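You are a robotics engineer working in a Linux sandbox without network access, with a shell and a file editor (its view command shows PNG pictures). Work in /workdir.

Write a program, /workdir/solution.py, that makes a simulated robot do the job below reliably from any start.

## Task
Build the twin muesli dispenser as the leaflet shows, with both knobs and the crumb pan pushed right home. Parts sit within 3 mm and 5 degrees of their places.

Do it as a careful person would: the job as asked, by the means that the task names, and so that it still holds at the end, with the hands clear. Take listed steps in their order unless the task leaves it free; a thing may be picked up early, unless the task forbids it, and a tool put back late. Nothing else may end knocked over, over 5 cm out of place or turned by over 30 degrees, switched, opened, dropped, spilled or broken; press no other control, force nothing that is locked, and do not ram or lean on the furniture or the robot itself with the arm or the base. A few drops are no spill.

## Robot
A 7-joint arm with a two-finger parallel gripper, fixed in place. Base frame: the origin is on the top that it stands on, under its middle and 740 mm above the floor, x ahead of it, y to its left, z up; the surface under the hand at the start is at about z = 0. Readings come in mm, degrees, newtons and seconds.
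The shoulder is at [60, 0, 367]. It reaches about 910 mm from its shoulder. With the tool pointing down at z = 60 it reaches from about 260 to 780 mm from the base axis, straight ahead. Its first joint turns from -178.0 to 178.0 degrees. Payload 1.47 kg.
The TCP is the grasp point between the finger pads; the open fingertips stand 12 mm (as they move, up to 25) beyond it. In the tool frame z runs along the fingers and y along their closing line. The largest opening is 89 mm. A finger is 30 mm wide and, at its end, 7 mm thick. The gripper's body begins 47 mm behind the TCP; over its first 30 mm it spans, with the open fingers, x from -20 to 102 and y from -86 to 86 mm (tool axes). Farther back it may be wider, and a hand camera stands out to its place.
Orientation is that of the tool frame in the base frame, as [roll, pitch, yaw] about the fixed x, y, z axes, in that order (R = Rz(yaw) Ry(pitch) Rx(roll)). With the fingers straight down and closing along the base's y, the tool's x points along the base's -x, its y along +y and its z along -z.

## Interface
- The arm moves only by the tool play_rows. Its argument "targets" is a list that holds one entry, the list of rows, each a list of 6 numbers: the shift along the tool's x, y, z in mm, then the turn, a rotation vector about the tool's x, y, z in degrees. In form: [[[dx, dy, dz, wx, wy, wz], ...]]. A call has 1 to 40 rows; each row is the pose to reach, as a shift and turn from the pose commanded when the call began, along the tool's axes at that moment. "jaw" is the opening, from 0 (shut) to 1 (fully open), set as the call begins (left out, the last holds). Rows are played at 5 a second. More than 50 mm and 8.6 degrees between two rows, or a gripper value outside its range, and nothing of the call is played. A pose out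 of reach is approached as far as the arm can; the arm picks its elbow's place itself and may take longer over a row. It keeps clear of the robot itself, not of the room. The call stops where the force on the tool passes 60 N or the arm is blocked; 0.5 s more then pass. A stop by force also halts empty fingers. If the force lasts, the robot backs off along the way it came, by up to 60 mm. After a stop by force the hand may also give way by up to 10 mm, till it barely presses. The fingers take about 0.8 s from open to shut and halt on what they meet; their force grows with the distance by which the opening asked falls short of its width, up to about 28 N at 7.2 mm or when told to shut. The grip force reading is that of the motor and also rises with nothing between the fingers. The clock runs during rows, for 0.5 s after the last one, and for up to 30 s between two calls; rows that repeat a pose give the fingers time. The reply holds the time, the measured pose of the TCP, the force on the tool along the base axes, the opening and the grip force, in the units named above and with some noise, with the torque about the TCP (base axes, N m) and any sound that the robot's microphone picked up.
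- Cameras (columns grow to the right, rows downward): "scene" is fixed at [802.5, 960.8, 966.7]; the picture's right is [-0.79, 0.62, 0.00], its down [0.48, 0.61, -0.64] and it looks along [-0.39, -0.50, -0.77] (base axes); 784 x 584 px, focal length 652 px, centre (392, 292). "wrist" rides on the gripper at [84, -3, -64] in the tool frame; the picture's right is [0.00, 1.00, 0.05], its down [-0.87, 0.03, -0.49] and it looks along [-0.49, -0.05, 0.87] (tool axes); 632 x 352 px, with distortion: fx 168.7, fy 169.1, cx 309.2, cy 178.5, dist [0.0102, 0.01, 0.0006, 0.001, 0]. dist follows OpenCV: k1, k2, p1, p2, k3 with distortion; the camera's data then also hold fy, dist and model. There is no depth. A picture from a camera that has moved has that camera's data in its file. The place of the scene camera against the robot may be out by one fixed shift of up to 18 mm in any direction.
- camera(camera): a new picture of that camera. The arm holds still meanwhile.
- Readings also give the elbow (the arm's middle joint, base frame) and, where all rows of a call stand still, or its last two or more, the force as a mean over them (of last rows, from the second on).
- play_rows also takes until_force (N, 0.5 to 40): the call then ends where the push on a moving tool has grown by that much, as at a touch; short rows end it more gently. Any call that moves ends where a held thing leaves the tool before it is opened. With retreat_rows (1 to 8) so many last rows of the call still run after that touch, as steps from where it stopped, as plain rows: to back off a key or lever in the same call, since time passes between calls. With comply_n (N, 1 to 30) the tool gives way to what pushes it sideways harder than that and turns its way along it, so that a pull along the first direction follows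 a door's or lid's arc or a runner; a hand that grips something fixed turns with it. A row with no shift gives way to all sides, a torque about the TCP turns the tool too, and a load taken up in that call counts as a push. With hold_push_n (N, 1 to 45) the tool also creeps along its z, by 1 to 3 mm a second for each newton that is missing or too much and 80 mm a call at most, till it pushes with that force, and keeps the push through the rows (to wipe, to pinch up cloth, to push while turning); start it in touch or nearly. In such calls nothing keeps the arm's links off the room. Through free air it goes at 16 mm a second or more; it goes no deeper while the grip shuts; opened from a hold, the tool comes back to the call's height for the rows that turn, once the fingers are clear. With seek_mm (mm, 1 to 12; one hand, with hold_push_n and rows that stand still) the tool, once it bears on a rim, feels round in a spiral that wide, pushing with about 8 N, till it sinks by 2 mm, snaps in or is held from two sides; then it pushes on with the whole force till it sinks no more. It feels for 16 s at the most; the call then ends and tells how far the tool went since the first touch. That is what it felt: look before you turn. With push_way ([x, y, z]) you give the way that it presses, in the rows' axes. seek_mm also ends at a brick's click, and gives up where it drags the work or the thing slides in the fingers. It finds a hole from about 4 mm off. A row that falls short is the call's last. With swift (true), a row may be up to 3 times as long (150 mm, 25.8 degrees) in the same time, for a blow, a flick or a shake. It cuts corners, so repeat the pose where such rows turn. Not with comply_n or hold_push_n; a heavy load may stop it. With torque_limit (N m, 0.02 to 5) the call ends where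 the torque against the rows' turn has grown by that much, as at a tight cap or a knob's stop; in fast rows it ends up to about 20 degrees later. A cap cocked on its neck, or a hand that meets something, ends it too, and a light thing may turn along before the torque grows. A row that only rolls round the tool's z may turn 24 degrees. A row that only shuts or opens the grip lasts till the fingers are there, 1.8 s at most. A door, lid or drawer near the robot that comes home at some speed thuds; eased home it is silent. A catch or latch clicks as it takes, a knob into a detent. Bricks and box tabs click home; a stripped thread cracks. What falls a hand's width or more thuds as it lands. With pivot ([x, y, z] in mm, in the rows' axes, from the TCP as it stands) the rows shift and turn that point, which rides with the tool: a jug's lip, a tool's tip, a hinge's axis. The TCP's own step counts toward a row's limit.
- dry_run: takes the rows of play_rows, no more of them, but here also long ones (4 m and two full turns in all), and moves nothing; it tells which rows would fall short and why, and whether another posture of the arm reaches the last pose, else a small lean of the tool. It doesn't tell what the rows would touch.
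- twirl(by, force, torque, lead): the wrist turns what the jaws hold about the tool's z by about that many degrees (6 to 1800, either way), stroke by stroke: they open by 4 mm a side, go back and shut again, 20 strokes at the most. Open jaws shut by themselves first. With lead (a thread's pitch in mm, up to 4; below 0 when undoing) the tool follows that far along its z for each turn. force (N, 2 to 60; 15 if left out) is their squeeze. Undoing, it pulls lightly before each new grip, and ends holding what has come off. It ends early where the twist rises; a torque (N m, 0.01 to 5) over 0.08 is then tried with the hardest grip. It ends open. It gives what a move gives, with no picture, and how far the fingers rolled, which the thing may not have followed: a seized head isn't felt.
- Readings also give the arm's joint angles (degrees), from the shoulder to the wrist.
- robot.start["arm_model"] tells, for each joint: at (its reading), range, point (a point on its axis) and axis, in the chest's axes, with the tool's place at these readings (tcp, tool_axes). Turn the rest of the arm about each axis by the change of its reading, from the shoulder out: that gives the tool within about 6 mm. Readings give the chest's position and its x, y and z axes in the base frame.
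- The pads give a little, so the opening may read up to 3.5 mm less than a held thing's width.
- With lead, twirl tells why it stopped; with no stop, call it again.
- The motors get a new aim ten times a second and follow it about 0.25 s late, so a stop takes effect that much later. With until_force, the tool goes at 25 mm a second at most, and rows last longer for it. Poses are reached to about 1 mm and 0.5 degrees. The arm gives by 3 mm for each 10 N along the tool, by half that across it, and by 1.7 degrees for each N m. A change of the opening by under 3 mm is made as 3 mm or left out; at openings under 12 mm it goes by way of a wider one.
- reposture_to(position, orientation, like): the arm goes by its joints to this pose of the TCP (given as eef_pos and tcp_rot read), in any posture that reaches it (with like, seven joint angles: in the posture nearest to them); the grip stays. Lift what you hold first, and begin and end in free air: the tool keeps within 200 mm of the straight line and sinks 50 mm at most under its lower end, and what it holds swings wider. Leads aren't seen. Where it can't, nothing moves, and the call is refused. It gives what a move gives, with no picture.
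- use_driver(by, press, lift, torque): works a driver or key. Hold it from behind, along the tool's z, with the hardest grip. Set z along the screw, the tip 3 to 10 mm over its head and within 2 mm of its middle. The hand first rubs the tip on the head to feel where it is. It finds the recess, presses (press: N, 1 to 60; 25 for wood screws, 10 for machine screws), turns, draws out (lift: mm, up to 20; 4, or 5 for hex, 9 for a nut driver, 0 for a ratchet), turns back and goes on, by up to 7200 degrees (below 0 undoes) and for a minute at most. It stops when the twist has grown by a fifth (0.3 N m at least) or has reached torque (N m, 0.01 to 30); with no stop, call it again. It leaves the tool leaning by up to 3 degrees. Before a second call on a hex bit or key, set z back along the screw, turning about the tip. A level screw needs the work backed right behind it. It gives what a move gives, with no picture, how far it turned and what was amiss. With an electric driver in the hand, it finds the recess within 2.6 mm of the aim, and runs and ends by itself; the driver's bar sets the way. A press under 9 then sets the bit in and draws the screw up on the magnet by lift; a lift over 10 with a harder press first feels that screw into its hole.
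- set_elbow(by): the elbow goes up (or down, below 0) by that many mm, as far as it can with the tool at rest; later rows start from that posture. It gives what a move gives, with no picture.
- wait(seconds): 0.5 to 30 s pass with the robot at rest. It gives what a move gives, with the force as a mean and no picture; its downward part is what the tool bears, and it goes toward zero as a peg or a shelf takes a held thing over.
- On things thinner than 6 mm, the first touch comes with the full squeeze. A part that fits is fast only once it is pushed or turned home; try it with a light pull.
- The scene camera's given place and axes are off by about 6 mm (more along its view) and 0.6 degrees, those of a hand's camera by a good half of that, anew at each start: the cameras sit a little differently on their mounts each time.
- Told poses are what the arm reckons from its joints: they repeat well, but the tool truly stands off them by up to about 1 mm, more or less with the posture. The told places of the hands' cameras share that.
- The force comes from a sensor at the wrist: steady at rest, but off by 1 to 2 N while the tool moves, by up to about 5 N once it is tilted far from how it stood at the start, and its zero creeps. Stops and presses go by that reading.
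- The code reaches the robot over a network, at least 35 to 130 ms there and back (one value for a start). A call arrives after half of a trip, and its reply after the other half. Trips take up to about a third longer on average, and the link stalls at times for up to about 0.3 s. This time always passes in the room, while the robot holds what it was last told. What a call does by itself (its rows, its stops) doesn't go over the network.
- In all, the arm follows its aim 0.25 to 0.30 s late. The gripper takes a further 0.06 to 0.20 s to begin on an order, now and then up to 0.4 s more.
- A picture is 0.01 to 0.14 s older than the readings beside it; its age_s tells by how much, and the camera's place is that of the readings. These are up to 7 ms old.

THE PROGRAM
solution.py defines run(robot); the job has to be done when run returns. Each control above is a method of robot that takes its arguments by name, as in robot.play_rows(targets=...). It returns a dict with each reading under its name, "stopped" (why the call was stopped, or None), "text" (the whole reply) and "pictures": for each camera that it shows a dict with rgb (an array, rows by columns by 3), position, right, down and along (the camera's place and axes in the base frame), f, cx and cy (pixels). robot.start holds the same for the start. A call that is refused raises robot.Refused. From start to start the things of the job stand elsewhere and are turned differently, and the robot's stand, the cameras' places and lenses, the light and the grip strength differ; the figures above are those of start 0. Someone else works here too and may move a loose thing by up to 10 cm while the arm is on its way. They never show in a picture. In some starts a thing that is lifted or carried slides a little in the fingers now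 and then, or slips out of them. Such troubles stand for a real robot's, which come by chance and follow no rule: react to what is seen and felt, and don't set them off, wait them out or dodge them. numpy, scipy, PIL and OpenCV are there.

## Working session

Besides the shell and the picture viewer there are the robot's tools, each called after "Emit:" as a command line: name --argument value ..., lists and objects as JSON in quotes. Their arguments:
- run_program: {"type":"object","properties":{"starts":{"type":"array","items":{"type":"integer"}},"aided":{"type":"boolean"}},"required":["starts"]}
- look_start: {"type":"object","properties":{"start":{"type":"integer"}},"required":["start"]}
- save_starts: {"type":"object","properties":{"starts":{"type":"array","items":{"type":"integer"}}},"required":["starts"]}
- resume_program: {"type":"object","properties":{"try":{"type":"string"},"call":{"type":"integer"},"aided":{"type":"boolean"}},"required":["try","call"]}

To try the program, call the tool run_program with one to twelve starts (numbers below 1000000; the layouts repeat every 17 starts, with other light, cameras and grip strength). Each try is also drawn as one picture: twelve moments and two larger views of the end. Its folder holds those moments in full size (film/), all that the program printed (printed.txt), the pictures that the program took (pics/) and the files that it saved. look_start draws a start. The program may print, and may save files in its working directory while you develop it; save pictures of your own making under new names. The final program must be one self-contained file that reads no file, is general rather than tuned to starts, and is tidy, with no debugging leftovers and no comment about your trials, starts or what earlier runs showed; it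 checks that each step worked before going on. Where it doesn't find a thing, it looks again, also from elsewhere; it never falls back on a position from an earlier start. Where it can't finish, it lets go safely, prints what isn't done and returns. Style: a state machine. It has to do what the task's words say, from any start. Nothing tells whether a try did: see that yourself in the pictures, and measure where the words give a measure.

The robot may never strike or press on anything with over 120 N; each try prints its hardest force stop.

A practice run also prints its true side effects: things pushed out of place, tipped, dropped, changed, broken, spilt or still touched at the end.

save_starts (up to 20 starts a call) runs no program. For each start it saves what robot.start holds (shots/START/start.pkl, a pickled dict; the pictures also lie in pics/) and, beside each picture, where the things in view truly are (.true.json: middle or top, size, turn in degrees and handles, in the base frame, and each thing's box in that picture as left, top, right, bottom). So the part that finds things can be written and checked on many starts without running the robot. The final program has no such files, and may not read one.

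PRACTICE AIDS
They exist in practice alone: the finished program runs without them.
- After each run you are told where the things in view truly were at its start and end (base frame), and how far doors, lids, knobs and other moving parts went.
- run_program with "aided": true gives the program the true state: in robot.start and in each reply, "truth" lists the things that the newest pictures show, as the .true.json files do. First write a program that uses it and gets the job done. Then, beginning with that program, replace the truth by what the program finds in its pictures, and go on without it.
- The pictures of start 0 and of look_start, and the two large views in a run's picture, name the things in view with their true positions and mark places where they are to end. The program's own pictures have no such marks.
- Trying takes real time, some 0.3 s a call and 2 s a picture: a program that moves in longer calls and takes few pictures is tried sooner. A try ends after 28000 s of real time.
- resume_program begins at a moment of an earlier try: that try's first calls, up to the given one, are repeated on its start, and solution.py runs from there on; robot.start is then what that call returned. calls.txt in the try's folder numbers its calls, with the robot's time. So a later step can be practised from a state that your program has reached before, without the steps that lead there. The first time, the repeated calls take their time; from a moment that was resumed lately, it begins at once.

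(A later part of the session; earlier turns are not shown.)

Emit:
run_program --starts '[0,1,2,3,4,5,6,7,8,9,10,11]' --aided true

```text
start 0: the program ran to its end; ended at 19 s after 19 calls; force stops 0; side effects: none; picture: runs/011_start0/film.png
truly, at the start (base frame, mm): crumb pan middle [487.0, 317.0, 18.0], turned 94.0 degrees; muesli tag middle [508.0, 535.0, 29.0], turned -99.0 degrees; chute middle [187.0, 66.0, 48.0], turned 81.0 degrees; paddle wheel middle [311.0, 96.0, 20.0], turned 88.0 degrees; portion knob middle [404.0, -4.0, 22.0], turned -13.0 degrees; hopper middle [279.0, -138.0, 76.0], turned 178.0 degrees; hopper lid middle [491.0, 124.0, 16.0], turned -84.0 degrees; granola tag middle [454.0, -48.0, 29.0], turned 166.0 degrees; chute middle [151.0, 374.0, 48.0], turned -112.0 degrees; paddle wheel middle [370.0, 565.0, 20.0], turned 113.0 degrees; portion knob middle [471.0, 473.0, 22.0], turned 86.0 degrees; hopper middle [363.0, 784.0, 76.0], turned 178.0 degrees; hopper lid middle [526.0, 645.0, 16.0], turned 0.0 degrees; dispenser stand middle [300.0, 313.0, 70.0], turned 84.0 degrees
truly, at the end (base frame, mm): crumb pan middle [487.0, 317.0, 18.0], turned 94.0 degrees; muesli tag middle [508.0, 535.0, 29.0], turned -99.0 degrees; chute middle [187.0, 66.0, 48.0], turned 81.0 degrees; paddle wheel middle [311.0, 96.0, 20.0], turned 88.0 degrees; portion knob middle [404.0, -4.0, 22.0], turned -13.0 degrees; hopper middle [279.0, -138.0, 76.0], turned 178.0 degrees; hopper lid middle [491.0, 124.0, 16.0], turned -84.0 degrees; granola tag middle [454.0, -48.0, 29.0], turned 166.0 degrees; chute middle [151.0, 374.0, 48.0], turned -112.0 degrees; paddle wheel middle [370.0, 565.0, 20.0], turned 113.0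 degrees; portion knob middle [471.0, 473.0, 22.0], turned 86.0 degrees; hopper middle [363.0, 784.0, 76.0], turned 178.0 degrees; hopper lid middle [526.0, 645.0, 16.0], turned 0.0 degrees; hopper holder middle [291.0, -22.0, 11.0], turned 82.0 degrees; parts rest middle [442.0, -15.0, 11.0], turned -13.0 degrees

start 1: the program ran to its end; ended at 22 s after 19 calls; force stops 0; side effects: none; picture: runs/011_start1/film.png
truly, at the start (base frame, mm): crumb pan middle [521.0, 262.0, 10.0], turned 84.0 degrees; muesli tag middle [511.0, 504.0, 21.0], turned 98.0 degrees; chute middle [145.0, 339.0, 39.0], turned 88.0 degrees; paddle wheel middle [396.0, 54.0, 13.0], turned 83.0 degrees; portion knob middle [474.0, 2.0, 14.0], turned 95.0 degrees; hopper middle [225.0, -8.0, 76.0], turned -89.0 degrees; hopper lid middle [385.0, -168.0, 9.0], turned 120.0 degrees; granola tag middle [508.0, 59.0, 21.0], turned 66.0 degrees; chute middle [256.0, 613.0, 39.0], turned 76.0 degrees; paddle wheel middle [418.0, 533.0, 13.0], turned 81.0 degrees; portion knob middle [506.0, 421.0, 14.0], turned 99.0 degrees; hopper middle [371.0, 763.0, 67.0], turned 2.0 degrees; hopper lid middle [542.0, 678.0, 9.0], turned 35.0 degrees; dispenser stand middle [336.0, 313.0, 61.0], turned 84.0 degrees; parts rest middle [512.0, 472.0, 4.0], turned 91.0 degrees
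truly, at the end (base frame, mm): crumb pan middle [521.0, 262.0, 10.0], turned 84.0 degrees; muesli tag middle [511.0, 504.0, 21.0], turned 98.0 degrees; chute middle [145.0, 339.0, 39.0], turned 88.0 degrees; paddle wheel middle [396.0, 54.0, 13.0], turned 83.0 degrees; portion knob middle [474.0, 2.0, 14.0], turned 95.0 degrees; hopper middle [225.0, -8.0, 76.0], turned -89.0 degrees; hopper lid middle [385.0, -168.0, 9.0], turned 120.0 degrees; granola tag middle [508.0, 59.0, 21.0], turned 66.0 degrees; chute middle [256.0, 613.0, 39.0], turned 76.0 degrees; paddle wheel middle [418.0, 533.0, 13.0], turned 81.0 degrees; portion knob middle [506.0, 421.0, 14.0], turned 99.0 degrees; hopper middle [371.0, 763.0, 67.0], turned 2.0 degrees; hopper lid middle [542.0, 678.0, 9.0], turned 35.0 degrees; hopper holder middle [225.0, -8.0, 4.0], turned 91.0 degrees; parts rest middle [504.0, 50.0, 4.0], turned 53.0 degrees

start 2: the program ran to its end; ended at 19 s after 19 calls; force stops 0; side effects: none; picture: runs/011_start2/film.png
truly, at the start (base frame, mm): crumb pan middle [302.0, 413.0, 16.0], turned 124.0 degrees; muesli tag middle [227.0, 635.0, 26.0], turned -48.0 degrees; chute middle [236.0, 115.0, 44.0], turned 133.0 degrees; paddle wheel middle [329.0, 169.0, 18.0], turned 107.0 degrees; portion knob middle [537.0, -15.0, 20.0], turned 166.0 degrees; hopper middle [270.0, 3.0, 79.0], turned -58.0 degrees; hopper lid middle [448.0, 197.0, 15.0], turned 131.0 degrees; granola tag middle [475.0, 15.0, 26.0], turned -21.0 degrees; chute middle [22.0, 480.0, 44.0], turned -62.0 degrees; paddle wheel middle [111.0, 603.0, 18.0], turned 139.0 degrees; portion knob middle [274.0, 591.0, 20.0], turned 138.0 degrees; hopper middle [-45.0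, 632.0, 70.0], turned 138.0 degrees; hopper lid middle [99.0, 753.0, 15.0], turned -86.0 degrees; parts rest middle [490.0, 1.0, 10.0], turned 161.0 degrees; hopper holder middle [270.0, 3.0, 10.0], turned 122.0 degrees; dispenser stand middle [172.0, 335.0, 65.0], turned 123.0 degrees
truly, at the end (base frame, mm): crumb pan middle [302.0, 413.0, 16.0], turned 124.0 degrees; muesli tag middle [227.0, 635.0, 26.0], turned -48.0 degrees; chute middle [236.0, 115.0, 44.0], turned 133.0 degrees; paddle wheel middle [329.0, 169.0, 18.0], turned 107.0 degrees; portion knob middle [537.0, -15.0, 20.0], turned 166.0 degrees; hopper middle [270.0, 3.0, 79.0], turned -58.0 degrees; hopper lid middle [448.0, 197.0, 15.0], turned 131.0 degrees; granola tag middle [475.0, 15.0, 26.0], turned -21.0 degrees; chute middle [22.0, 480.0, 44.0], turned -62.0 degrees; paddle wheel middle [111.0, 603.0, 18.0], turned 139.0 degrees; portion knob middle [274.0, 591.0, 20.0], turned 138.0 degrees; hopper middle [-45.0, 632.0, 70.0], turned 138.0 degrees; hopper lid middle [99.0, 753.0, 15.0], turned -86.0 degrees; parts rest middle [490.0, 1.0, 10.0], turned 161.0 degrees; hopper holder middle [270.0, 3.0, 10.0], turned 122.0 degrees
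True None [ 50.6  -2.9   0.  118.    0.   64.9   0. ] [ 11.3  -0.1 -11.2   0.1  -0.5  -0.1   0.5]

start 3: the program ran to its end; ended at 19 s after 19 calls; force stops 0; side effects: none; picture: runs/011_start3/film.png
truly, at the start (base frame, mm): crumb pan middle [421.0, 220.0, 8.0], turned -73.0 degrees; muesli tag middle [401.0, 503.0, 19.0], turned -81.0 degrees; chute middle [201.0, -33.0, 37.0], turned 56.0 degrees; paddle wheel middle [324.0, -42.0, 11.0], turned 99.0 degrees; portion knob middle [528.0, -169.0, 12.0], turned -156.0 degrees; hopper middle [321.0, -186.0, 74.0], turned 132.0 degrees; hopper lid middle [498.0, 23.0, 7.0], turned -52.0 degrees; granola tag middle [470.0, -191.0, 19.0], turned 38.0 degrees; chute middle [71.0, 462.0, 37.0], turned -64.0 degrees; paddle wheel middle [367.0, 370.0, 11.0], turned 98.0 degrees; portion knob middle [409.0, 447.0, 12.0], turned 109.0 degrees; hopper middle [86.0, 658.0, 65.0], turned -44.0 degrees; hopper lid middle [319.0, 661.0, 7.0], turned 156.0 degrees; dispenser stand middle [252.0, 207.0, 59.0], turned 102.0 degrees
truly, at the end (base frame, mm): crumb pan middle [421.0, 220.0, 8.0], turned -73.0 degrees; muesli tag middle [401.0, 503.0, 19.0], turned -81.0 degrees; chute middle [201.0, -33.0, 37.0], turned 56.0 degrees; paddle wheel middle [324.0, -42.0, 11.0], turned 99.0 degrees; portion knob middle [528.0, -169.0, 12.0], turned -156.0 degrees; hopper middle [321.0, -186.0, 74.0], turned 132.0 degrees; hopper lid middle [498.0, 23.0, 7.0], turned -52.0 degrees; granola tag middle [470.0, -191.0, 19.0], turned 38.0 degrees; chute middle [71.0, 462.0, 37.0], turned -64.0 degrees; paddle wheel middle [367.0, 370.0, 11.0], turned 98.0 degrees; portion knob middle [409.0,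 447.0, 12.0], turned 109.0 degrees; hopper middle [86.0, 658.0, 65.0], turned -44.0 degrees; hopper lid middle [319.0, 661.0, 7.0], turned 156.0 degrees; parts rest middle [492.0, -181.0, 2.0], turned -158.0 degrees; hopper holder middle [321.0, -186.0, 2.0], turned 132.0 degrees

start 4: the program ran to its end; ended at 20 s after 19 calls; force stops 0; side effects: none; picture: runs/011_start4/film.png
truly, at the start (base frame, mm): crumb pan middle [451.0, 376.0, 10.0], turned 75.0 degrees; muesli tag middle [319.0, -105.0, 20.0], turned -154.0 degrees; chute middle [119.0, 417.0, 38.0], turned 114.0 degrees; paddle wheel middle [217.0, 174.0, 12.0], turned 90.0 degrees; portion knob middle [479.0, 587.0, 14.0], turned -116.0 degrees; hopper middle [400.0, 18.0, 34.0], turned -101.0 degrees; hopper lid middle [460.0, 124.0, 9.0], turned 67.0 degrees; granola tag middle [446.0, 541.0, 20.0], turned -121.0 degrees; chute middle [279.0, 588.0, 38.0], turned 144.0 degrees; paddle wheel middle [365.0, 577.0, 12.0], turned 77.0 degrees; portion knob middle [390.0, -111.0, 14.0], turned -144.0 degrees; hopper middle [185.0, 693.0, 64.0], turned 178.0 degrees; hopper lid middle [490.0, 696.0, 9.0], turned 12.0 degrees; dispenser stand middle [274.0, 382.0, 58.0], turned 84.0 degrees; parts rest middle [461.0, 555.0, 4.0], turned -116.0 degrees
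truly, at the end (base frame, mm): crumb pan middle [451.0, 376.0, 10.0], turned 75.0 degrees; muesli tag middle [319.0, -105.0, 20.0], turned -154.0 degrees; chute middle [119.0, 417.0, 38.0], turned 114.0 degrees; paddle wheel middle [217.0, 174.0, 12.0], turned 90.0 degrees; portion knob middle [479.0, 587.0, 14.0], turned -116.0 degrees; hopper middle [400.0, 18.0, 34.0], turned -101.0 degrees; hopper lid middle [460.0, 124.0, 9.0], turned 67.0 degrees; granola tag middle [446.0, 541.0, 20.0], turned -121.0 degrees; chute middle [279.0, 588.0, 38.0], turned 144.0 degrees; paddle wheel middle [365.0, 577.0, 12.0], turned 77.0 degrees; portion knob middle [390.0, -111.0, 14.0], turned -144.0 degrees; hopper middle [185.0, 693.0, 64.0], turned 178.0 degrees; hopper lid middle [490.0, 696.0, 9.0], turned 12.0 degrees; parts rest middle [354.0, -122.0, 4.0], turned -148.0 degrees; hopper holder middle [215.0, 9.0, 4.0], turned 84.0 degrees

start 5: the program ran to its end; ended at 21 s after 21 calls; force stops 0; side effects: none; picture: runs/011_start5/film.png
truly, at the start (base frame, mm): crumb pan middle [417.0, -303.0, 17.0], turned 35.0 degrees; muesli tag middle [281.0, -413.0, 28.0], turned 39.0 degrees; chute middle [42.0, -213.0, 46.0], turned -15.0 degrees; paddle wheel middle [114.0, -275.0, 19.0], turned 71.0 degrees; portion knob middle [231.0, -445.0, 21.0], turned 30.0 degrees; hopper middle [-38.0, -331.0, 82.0], turned -154.0 degrees; hopper lid middle [28.0, -509.0, 16.0], turned -13.0 degrees; granola tag middle [650.0, -171.0, 28.0], turned -126.0 degrees; chute middle [313.0, 5.0, 46.0], turned -119.0 degrees; paddle wheel middle [537.0, -108.0, 19.0], turned 42.0 degrees; portion knob middle [602.0, -209.0, 21.0], turned 45.0 degrees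; hopper middle [527.0, 93.0, 74.0], turned -67.0 degrees; hopper lid middle [807.0, -18.0, 16.0], turned 38.0 degrees; leaflet middle [466.0, 299.0, 139.0], turned 34.0 degrees; dispenser stand middle [318.0, -154.0, 68.0], turned 34.0 degrees; hopper holder middle [613.0, 12.0, 11.0], turned 64.0 degrees
truly, at the end (base frame, mm): crumb pan middle [417.0, -303.0, 17.0], turned 35.0 degrees; muesli tag middle [281.0, -413.0, 28.0], turned 39.0 degrees; chute middle [42.0, -213.0, 46.0], turned -15.0 degrees; paddle wheel middle [114.0, -275.0, 19.0], turned 71.0 degrees; portion knob middle [231.0, -445.0, 21.0], turned 30.0 degrees; hopper middle [-38.0, -331.0, 82.0], turned -154.0 degrees; hopper lid middle [28.0, -509.0, 16.0], turned -13.0 degrees; granola tag middle [650.0, -171.0, 28.0], turned -126.0 degrees; chute middle [313.0, 5.0, 46.0], turned -119.0 degrees; paddle wheel middle [537.0, -108.0, 19.0], turned 42.0 degrees; portion knob middle [602.0, -209.0, 21.0], turned 45.0 degrees; hopper middle [527.0, 93.0, 74.0], turned -67.0 degrees; hopper lid middle [807.0, -18.0, 16.0], turned 38.0 degrees; hopper holder middle [-38.0, -331.0, 11.0], turned 26.0 degrees; parts rest middle [265.0, -427.0, 11.0], turned 30.0 degrees

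start 6: the program ran to its end; ended at 20 s after 19 calls; force stops 0; side effects: none; picture: runs/011_start6/film.png
truly, at the start (base frame, mm): crumb pan middle [479.0, 184.0, 18.0], turned 90.0 degrees; muesli tag middle [527.0, -10.0, 29.0], turned -98.0 degrees; chute middle [209.0, -14.0, 49.0], turned 88.0 degrees; paddle wheel middle [337.0, -40.0, 20.0], turned 64.0 degrees; portion knob middle [477.0, -73.0, 22.0], turned 81.0 degrees; hopper middle [234.0, -163.0, 78.0], turned -60.0 degrees; hopper lid middle [468.0, 448.0, 16.0], turned -95.0 degrees; granola tag middle [451.0, -227.0, 29.0], turned -134.0 degrees; chute middle [136.0, 340.0, 49.0], turned -9.0 degrees; paddle wheel middle [347.0, 434.0, 20.0], turned 90.0 degrees; portion knob middle [381.0, -290.0, 22.0], turned 135.0 degrees; hopper middle [323.0, 690.0, 78.0], turned -76.0 degrees; hopper lid middle [465.0, 641.0, 16.0], turned 174.0 degrees; dispenser stand middle [297.0, 198.0, 72.0], turned 84.0 degrees; hopper holder middle [327.0, 543.0, 11.0], turned -80.0 degrees
truly, at the end (base frame, mm): crumb pan middle [479.0, 184.0, 18.0], turned 90.0 degrees; muesli tag middle [527.0, -10.0, 29.0], turned -98.0 degrees; chute middle [209.0, -14.0, 49.0], turned 88.0 degrees; paddle wheel middle [337.0, -40.0, 20.0], turned 64.0 degrees; portion knob middle [477.0, -73.0, 22.0], turned 81.0 degrees; hopper middle [234.0, -163.0, 78.0], turned -60.0 degrees; hopper lid middle [468.0, 448.0, 16.0], turned -95.0 degrees; granola tag middle [451.0, -227.0, 29.0], turned -134.0 degrees; chute middle [136.0, 340.0, 49.0], turned -9.0 degrees; paddle wheel middle [347.0, 434.0, 20.0], turned 90.0 degrees; portion knob middle [381.0, -290.0, 22.0], turned 135.0 degrees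; hopper middle [323.0, 690.0, 78.0], turned -76.0 degrees; hopper lid middle [465.0, 641.0, 16.0], turned 174.0 degrees; parts rest middle [405.0, -233.0, 11.0], turned 51.0 degrees; hopper holder middle [142.0, -173.0, 11.0], turned 119.0 degrees; parts rest middle [485.0, -32.0, 11.0], turned 81.0 degrees

start 7: the program ran to its end; ended at 18 s after 19 calls; force stops 0; side effects: none; picture: runs/011_start7/film.png
truly, at the start (base frame, mm): crumb pan middle [528.0, 56.0, 14.0], turned 76.0 degrees; muesli tag middle [549.0, 300.0, 24.0], turned 71.0 degrees; chute middle [208.0, -152.0, 42.0], turned 18.0 degrees; paddle wheel middle [338.0, -112.0, 17.0], turned 73.0 degrees; portion knob middle [410.0, -160.0, 18.0], turned 75.0 degrees; hopper middle [153.0, -251.0, 77.0], turned 81.0 degrees; hopper lid middle [344.0, -367.0, 13.0], turned -115.0 degrees; granola tag middle [458.0, -115.0, 24.0], turned 68.0 degrees; chute middle [297.0, 310.0, 42.0], turned -150.0 degrees; paddle wheel middle [404.0, 323.0, 17.0], turned 86.0 degrees; portion knob middle [515.0, 256.0, 18.0], turned 69.0 degrees; hopper middle [386.0, 561.0, 69.0], turned 70.0 degrees; hopper lid middle [549.0, 484.0, 13.0], turned 169.0 degrees; dispenser stand middle [332.0, 92.0, 63.0], turned 75.0 degrees; parts rest middle [544.0, 284.0, 8.0], turned 64.0 degrees
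truly, at the end (base frame, mm): crumb pan middle [528.0, 56.0, 14.0], turned 76.0 degrees; muesli tag middle [549.0, 300.0, 24.0], turned 71.0 degrees; chute middle [208.0, -152.0, 42.0], turned 18.0 degrees; paddle wheel middle [338.0, -112.0, 17.0], turned 73.0 degrees; portion knob middle [410.0, -160.0, 18.0], turned 75.0 degrees; hopper middle [153.0, -251.0, 77.0], turned 81.0 degrees; hopper lid middle [344.0, -367.0, 13.0], turned -115.0 degrees; granola tag middle [458.0, -115.0, 24.0], turned 68.0 degrees; chute middle [297.0, 310.0, 42.0], turned -150.0 degrees; paddle wheel middle [404.0, 323.0, 17.0], turned 86.0 degrees; portion knob middle [515.0, 256.0, 18.0], turned 69.0 degrees; hopper middle [386.0, 561.0, 69.0], turned 70.0 degrees; hopper lid middle [549.0, 484.0, 13.0], turned 169.0 degrees; hopper holder middle [153.0, -251.0, 8.0], turned 81.0 degrees; parts rest middle [421.0, -124.0, 8.0], turned 75.0 degrees

start 8: the program ran to its end; ended at 20 s after 20 calls; force stops 0; side effects: none; picture: runs/011_start8/film.png
truly, at the start (base frame, mm): crumb pan middle [598.0, -22.0, 10.0], turned 40.0 degrees; muesli tag middle [277.0, -396.0, 20.0], turned 11.0 degrees; chute middle [295.0, 153.0, 38.0], turned -62.0 degrees; paddle wheel middle [259.0, -75.0, 12.0], turned 25.0 degrees; portion knob middle [449.0, -245.0, 14.0], turned 79.0 degrees; hopper middle [144.0, -305.0, 65.0], turned -44.0 degrees; hopper lid middle [694.0, 140.0, 8.0], turned -129.0 degrees; granola tag middle [472.0, -189.0, 20.0], turned 78.0 degrees; chute middle [507.0, 397.0, 38.0], turned -161.0 degrees; paddle wheel middle [618.0, 289.0, 12.0], turned 35.0 degrees; portion knob middle [223.0, -397.0, 14.0], turned 12.0 degrees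; hopper middle [636.0, 497.0, 34.0], turned -134.0 degrees; hopper lid middle [839.0, 296.0, 8.0], turned 81.0 degrees; dispenser stand middle [449.0, 90.0, 59.0], turned 53.0 degrees
truly, at the end (base frame, mm): crumb pan middle [598.0, -22.0, 10.0], turned 40.0 degrees; muesli tag middle [277.0, -396.0, 20.0], turned 11.0 degrees; chute middle [295.0, 153.0, 38.0], turned -62.0 degrees; paddle wheel middle [259.0, -75.0, 12.0], turned 25.0 degrees; portion knob middle [449.0, -245.0, 14.0], turned 79.0 degrees; hopper middle [144.0, -305.0, 65.0], turned -44.0 degrees; hopper lid middle [694.0, 140.0, 8.0], turned -129.0 degrees; granola tag middle [472.0, -189.0, 20.0], turned 78.0 degrees; chute middle [507.0, 397.0, 38.0], turned -161.0 degrees; paddle wheel middle [618.0, 289.0, 12.0], turned 35.0 degrees; portion knob middle [223.0, -397.0, 14.0], turned 12.0 degrees; hopper middle [636.0, 497.0, 34.0], turned -134.0 degrees; hopper lid middle [839.0, 296.0, 8.0], turned 81.0 degrees; hopper holder middle [218.0, -205.0, 3.0], turned 47.0 degrees; parts rest middle [260.0, -391.0, 3.0], turned 12.0 degrees; parts rest middle [458.0, -208.0, 3.0], turned 79.0 degrees
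True None [ 21.6   5.5  -0.  108.3  -0.   66.2  -0. ] [-8.5 -0.1  8.6  0.2 -0.9 -0.1  0.5]

start 9: the program ran to its end; ended at 21 s after 20 calls; force stops 0; side effects: none; picture: runs/011_start9/film.png
truly, at the start (base frame, mm): crumb pan middle [559.0, 6.0, 17.0], turned 67.0 degrees; muesli tag middle [493.0, -138.0, 27.0], turned -130.0 degrees; chute middle [240.0, 60.0, 45.0], turned 62.0 degrees; paddle wheel middle [257.0, -65.0, 19.0], turned 61.0 degrees; portion knob middle [454.0, -183.0, 21.0], turned 58.0 degrees; hopper middle [104.0, -219.0, 81.0], turned -88.0 degrees; hopper lid middle [268.0, -374.0, 15.0], turned -129.0 degrees; granola tag middle [739.0, 192.0, 27.0], turned -122.0 degrees; chute middle [323.0, 212.0, 45.0], turned -150.0 degrees; paddle wheel middle [570.0, 260.0, 19.0], turned 71.0 degrees; portion knob middle [677.0, 150.0, 21.0], turned 72.0 degrees; hopper middle [430.0, 347.0, 72.0], turned -123.0 degrees; hopper lid middle [786.0, 394.0, 15.0], turned -166.0 degrees; dispenser stand middle [404.0, 87.0, 66.0], turned 59.0 degrees
truly, at the end (base frame, mm): crumb pan middle [559.0, 6.0, 17.0], turned 67.0 degrees; muesli tag middle [493.0, -138.0, 27.0], turned -130.0 degrees; chute middle [240.0, 60.0, 45.0], turned 62.0 degrees; paddle wheel middle [257.0, -65.0, 19.0], turned 61.0 degrees; portion knob middle [454.0, -183.0, 21.0], turned 58.0 degrees; hopper middle [104.0, -219.0, 81.0], turned -88.0 degrees; hopper lid middle [268.0, -374.0, 15.0], turned -129.0 degrees; granola tag middle [739.0, 192.0, 27.0], turned -122.0 degrees; chute middle [323.0, 212.0, 45.0], turned -150.0 degrees; paddle wheel middle [570.0, 260.0, 19.0], turned 71.0 degrees; portion knob middle [677.0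, 150.0, 21.0], turned 72.0 degrees; hopper middle [430.0, 347.0, 72.0], turned -123.0 degrees; hopper lid middle [786.0, 394.0, 15.0], turned -166.0 degrees; hopper holder middle [104.0, -219.0, 11.0], turned 92.0 degrees; parts rest middle [476.0, -153.0, 11.0], turned 56.0 degrees
True None [ 16.5  -4.7   0.  120.1  -0.   64.7   0. ] [-9.9 -0.2  9.3  0.1  0.9 -0.3 -0.9]

start 10: the program ran to its end; ended at 18 s after 19 calls; force stops 0; side effects: none; picture: runs/011_start10/film.png
truly, at the start (base frame, mm): crumb pan middle [448.0, -126.0, 18.0], turned 63.0 degrees; muesli tag middle [621.0, 38.0, 29.0], turned -144.0 degrees; chute middle [138.0, -219.0, 48.0], turned 0.0 degrees; paddle wheel middle [229.0, -226.0, 20.0], turned 67.0 degrees; portion knob middle [547.0, 227.0, 22.0], turned -4.0 degrees; hopper middle [17.0, -271.0, 85.0], turned 72.0 degrees; hopper lid middle [234.0, -406.0, 16.0], turned -7.0 degrees; granola tag middle [614.0, 212.0, 29.0], turned 177.0 degrees; chute middle [350.0, 258.0, 48.0], turned -27.0 degrees; paddle wheel middle [496.0, 154.0, 20.0], turned 37.0 degrees; portion knob middle [537.0, 24.0, 22.0], turned 55.0 degrees; hopper middle [446.0, 409.0, 76.0], turned 163.0 degrees; hopper lid middle [330.0, -283.0, 16.0], turned -119.0 degrees; hopper holder middle [17.0, -271.0, 11.0], turned 72.0 degrees
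truly, at the end (base frame, mm): crumb pan middle [448.0, -126.0, 18.0], turned 63.0 degrees; muesli tag middle [621.0, 38.0, 29.0], turned -144.0 degrees; chute middle [138.0, -219.0, 48.0], turned 0.0 degrees; paddle wheel middle [229.0, -226.0, 20.0], turned 67.0 degrees; portion knob middle [547.0, 227.0, 22.0], turned -4.0 degrees; hopper middle [17.0, -271.0, 85.0], turned 72.0 degrees; hopper lid middle [234.0, -406.0, 16.0], turned -7.0 degrees; granola tag middle [614.0, 212.0, 29.0], turned 177.0 degrees; chute middle [350.0, 258.0, 48.0], turned -27.0 degrees; paddle wheel middle [496.0, 154.0, 20.0], turned 37.0 degrees; portion knob middle [537.0, 24.0, 22.0], turned 55.0 degrees; hopper middle [446.0, 409.0, 76.0], turned 163.0 degrees; hopper lid middle [330.0, -283.0, 16.0], turned -119.0 degrees; hopper holder middle [17.0, -271.0, 11.0], turned 72.0 degrees

start 11: the program ran to its end; ended at 20 s after 20 calls; force stops 0; side effects: none; picture: runs/011_start11/film.png
truly, at the start (base frame, mm): crumb pan middle [460.0, 192.0, 13.0], turned 83.0 degrees; muesli tag middle [528.0, 2.0, 23.0], turned -86.0 degrees; chute middle [203.0, -23.0, 41.0], turned 79.0 degrees; paddle wheel middle [305.0, -44.0, 15.0], turned 103.0 degrees; portion knob middle [499.0, -70.0, 17.0], turned 98.0 degrees; hopper middle [279.0, -205.0, 77.0], turned -66.0 degrees; hopper lid middle [484.0, -196.0, 11.0], turned -94.0 degrees; granola tag middle [439.0, 434.0, 23.0], turned -69.0 degrees; chute middle [220.0, 670.0, 41.0], turned 128.0 degrees; paddle wheel middle [318.0, 443.0, 15.0], turned 57.0 degrees; portion knob middle [456.0, 348.0, 17.0], turned 161.0 degrees; hopper middle [148.0, 525.0, 69.0], turned 38.0 degrees; hopper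 lid middle [393.0, 638.0, 11.0], turned 69.0 degrees; dispenser stand middle [273.0, 192.0, 63.0], turned 89.0 degrees; parts rest middle [499.0, -32.0, 6.0], turned 93.0 degrees; hopper holder middle [279.0, -205.0, 6.0], turned 114.0 degrees
truly, at the end (base frame, mm): crumb pan middle [460.0, 192.0, 13.0], turned 83.0 degrees; muesli tag middle [528.0, 2.0, 23.0], turned -86.0 degrees; chute middle [203.0, -23.0, 41.0], turned 79.0 degrees; paddle wheel middle [305.0, -44.0, 15.0], turned 103.0 degrees; portion knob middle [499.0, -70.0, 17.0], turned 98.0 degrees; hopper middle [279.0, -205.0, 77.0], turned -66.0 degrees; hopper lid middle [484.0, -196.0, 11.0], turned -94.0 degrees; granola tag middle [439.0, 434.0, 23.0], turned -69.0 degrees; chute middle [220.0, 670.0, 41.0], turned 128.0 degrees; paddle wheel middle [318.0, 443.0, 15.0], turned 57.0 degrees; portion knob middle [456.0, 348.0, 17.0], turned 161.0 degrees; hopper middle [148.0, 525.0, 69.0], turned 38.0 degrees; hopper lid middle [393.0, 638.0, 11.0], turned 69.0 degrees; hopper holder middle [279.0, -205.0, 6.0], turned 114.0 degrees; parts rest middle [499.0, -32.0, 6.0], turned 93.0 degrees
False it found no way there; nothing moved [-27.1 -42.8  22.9 135.4  20.   81.7  67. ] [-50.6 -19.8  23.   -1.9  20.   15.9  67. ]
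```

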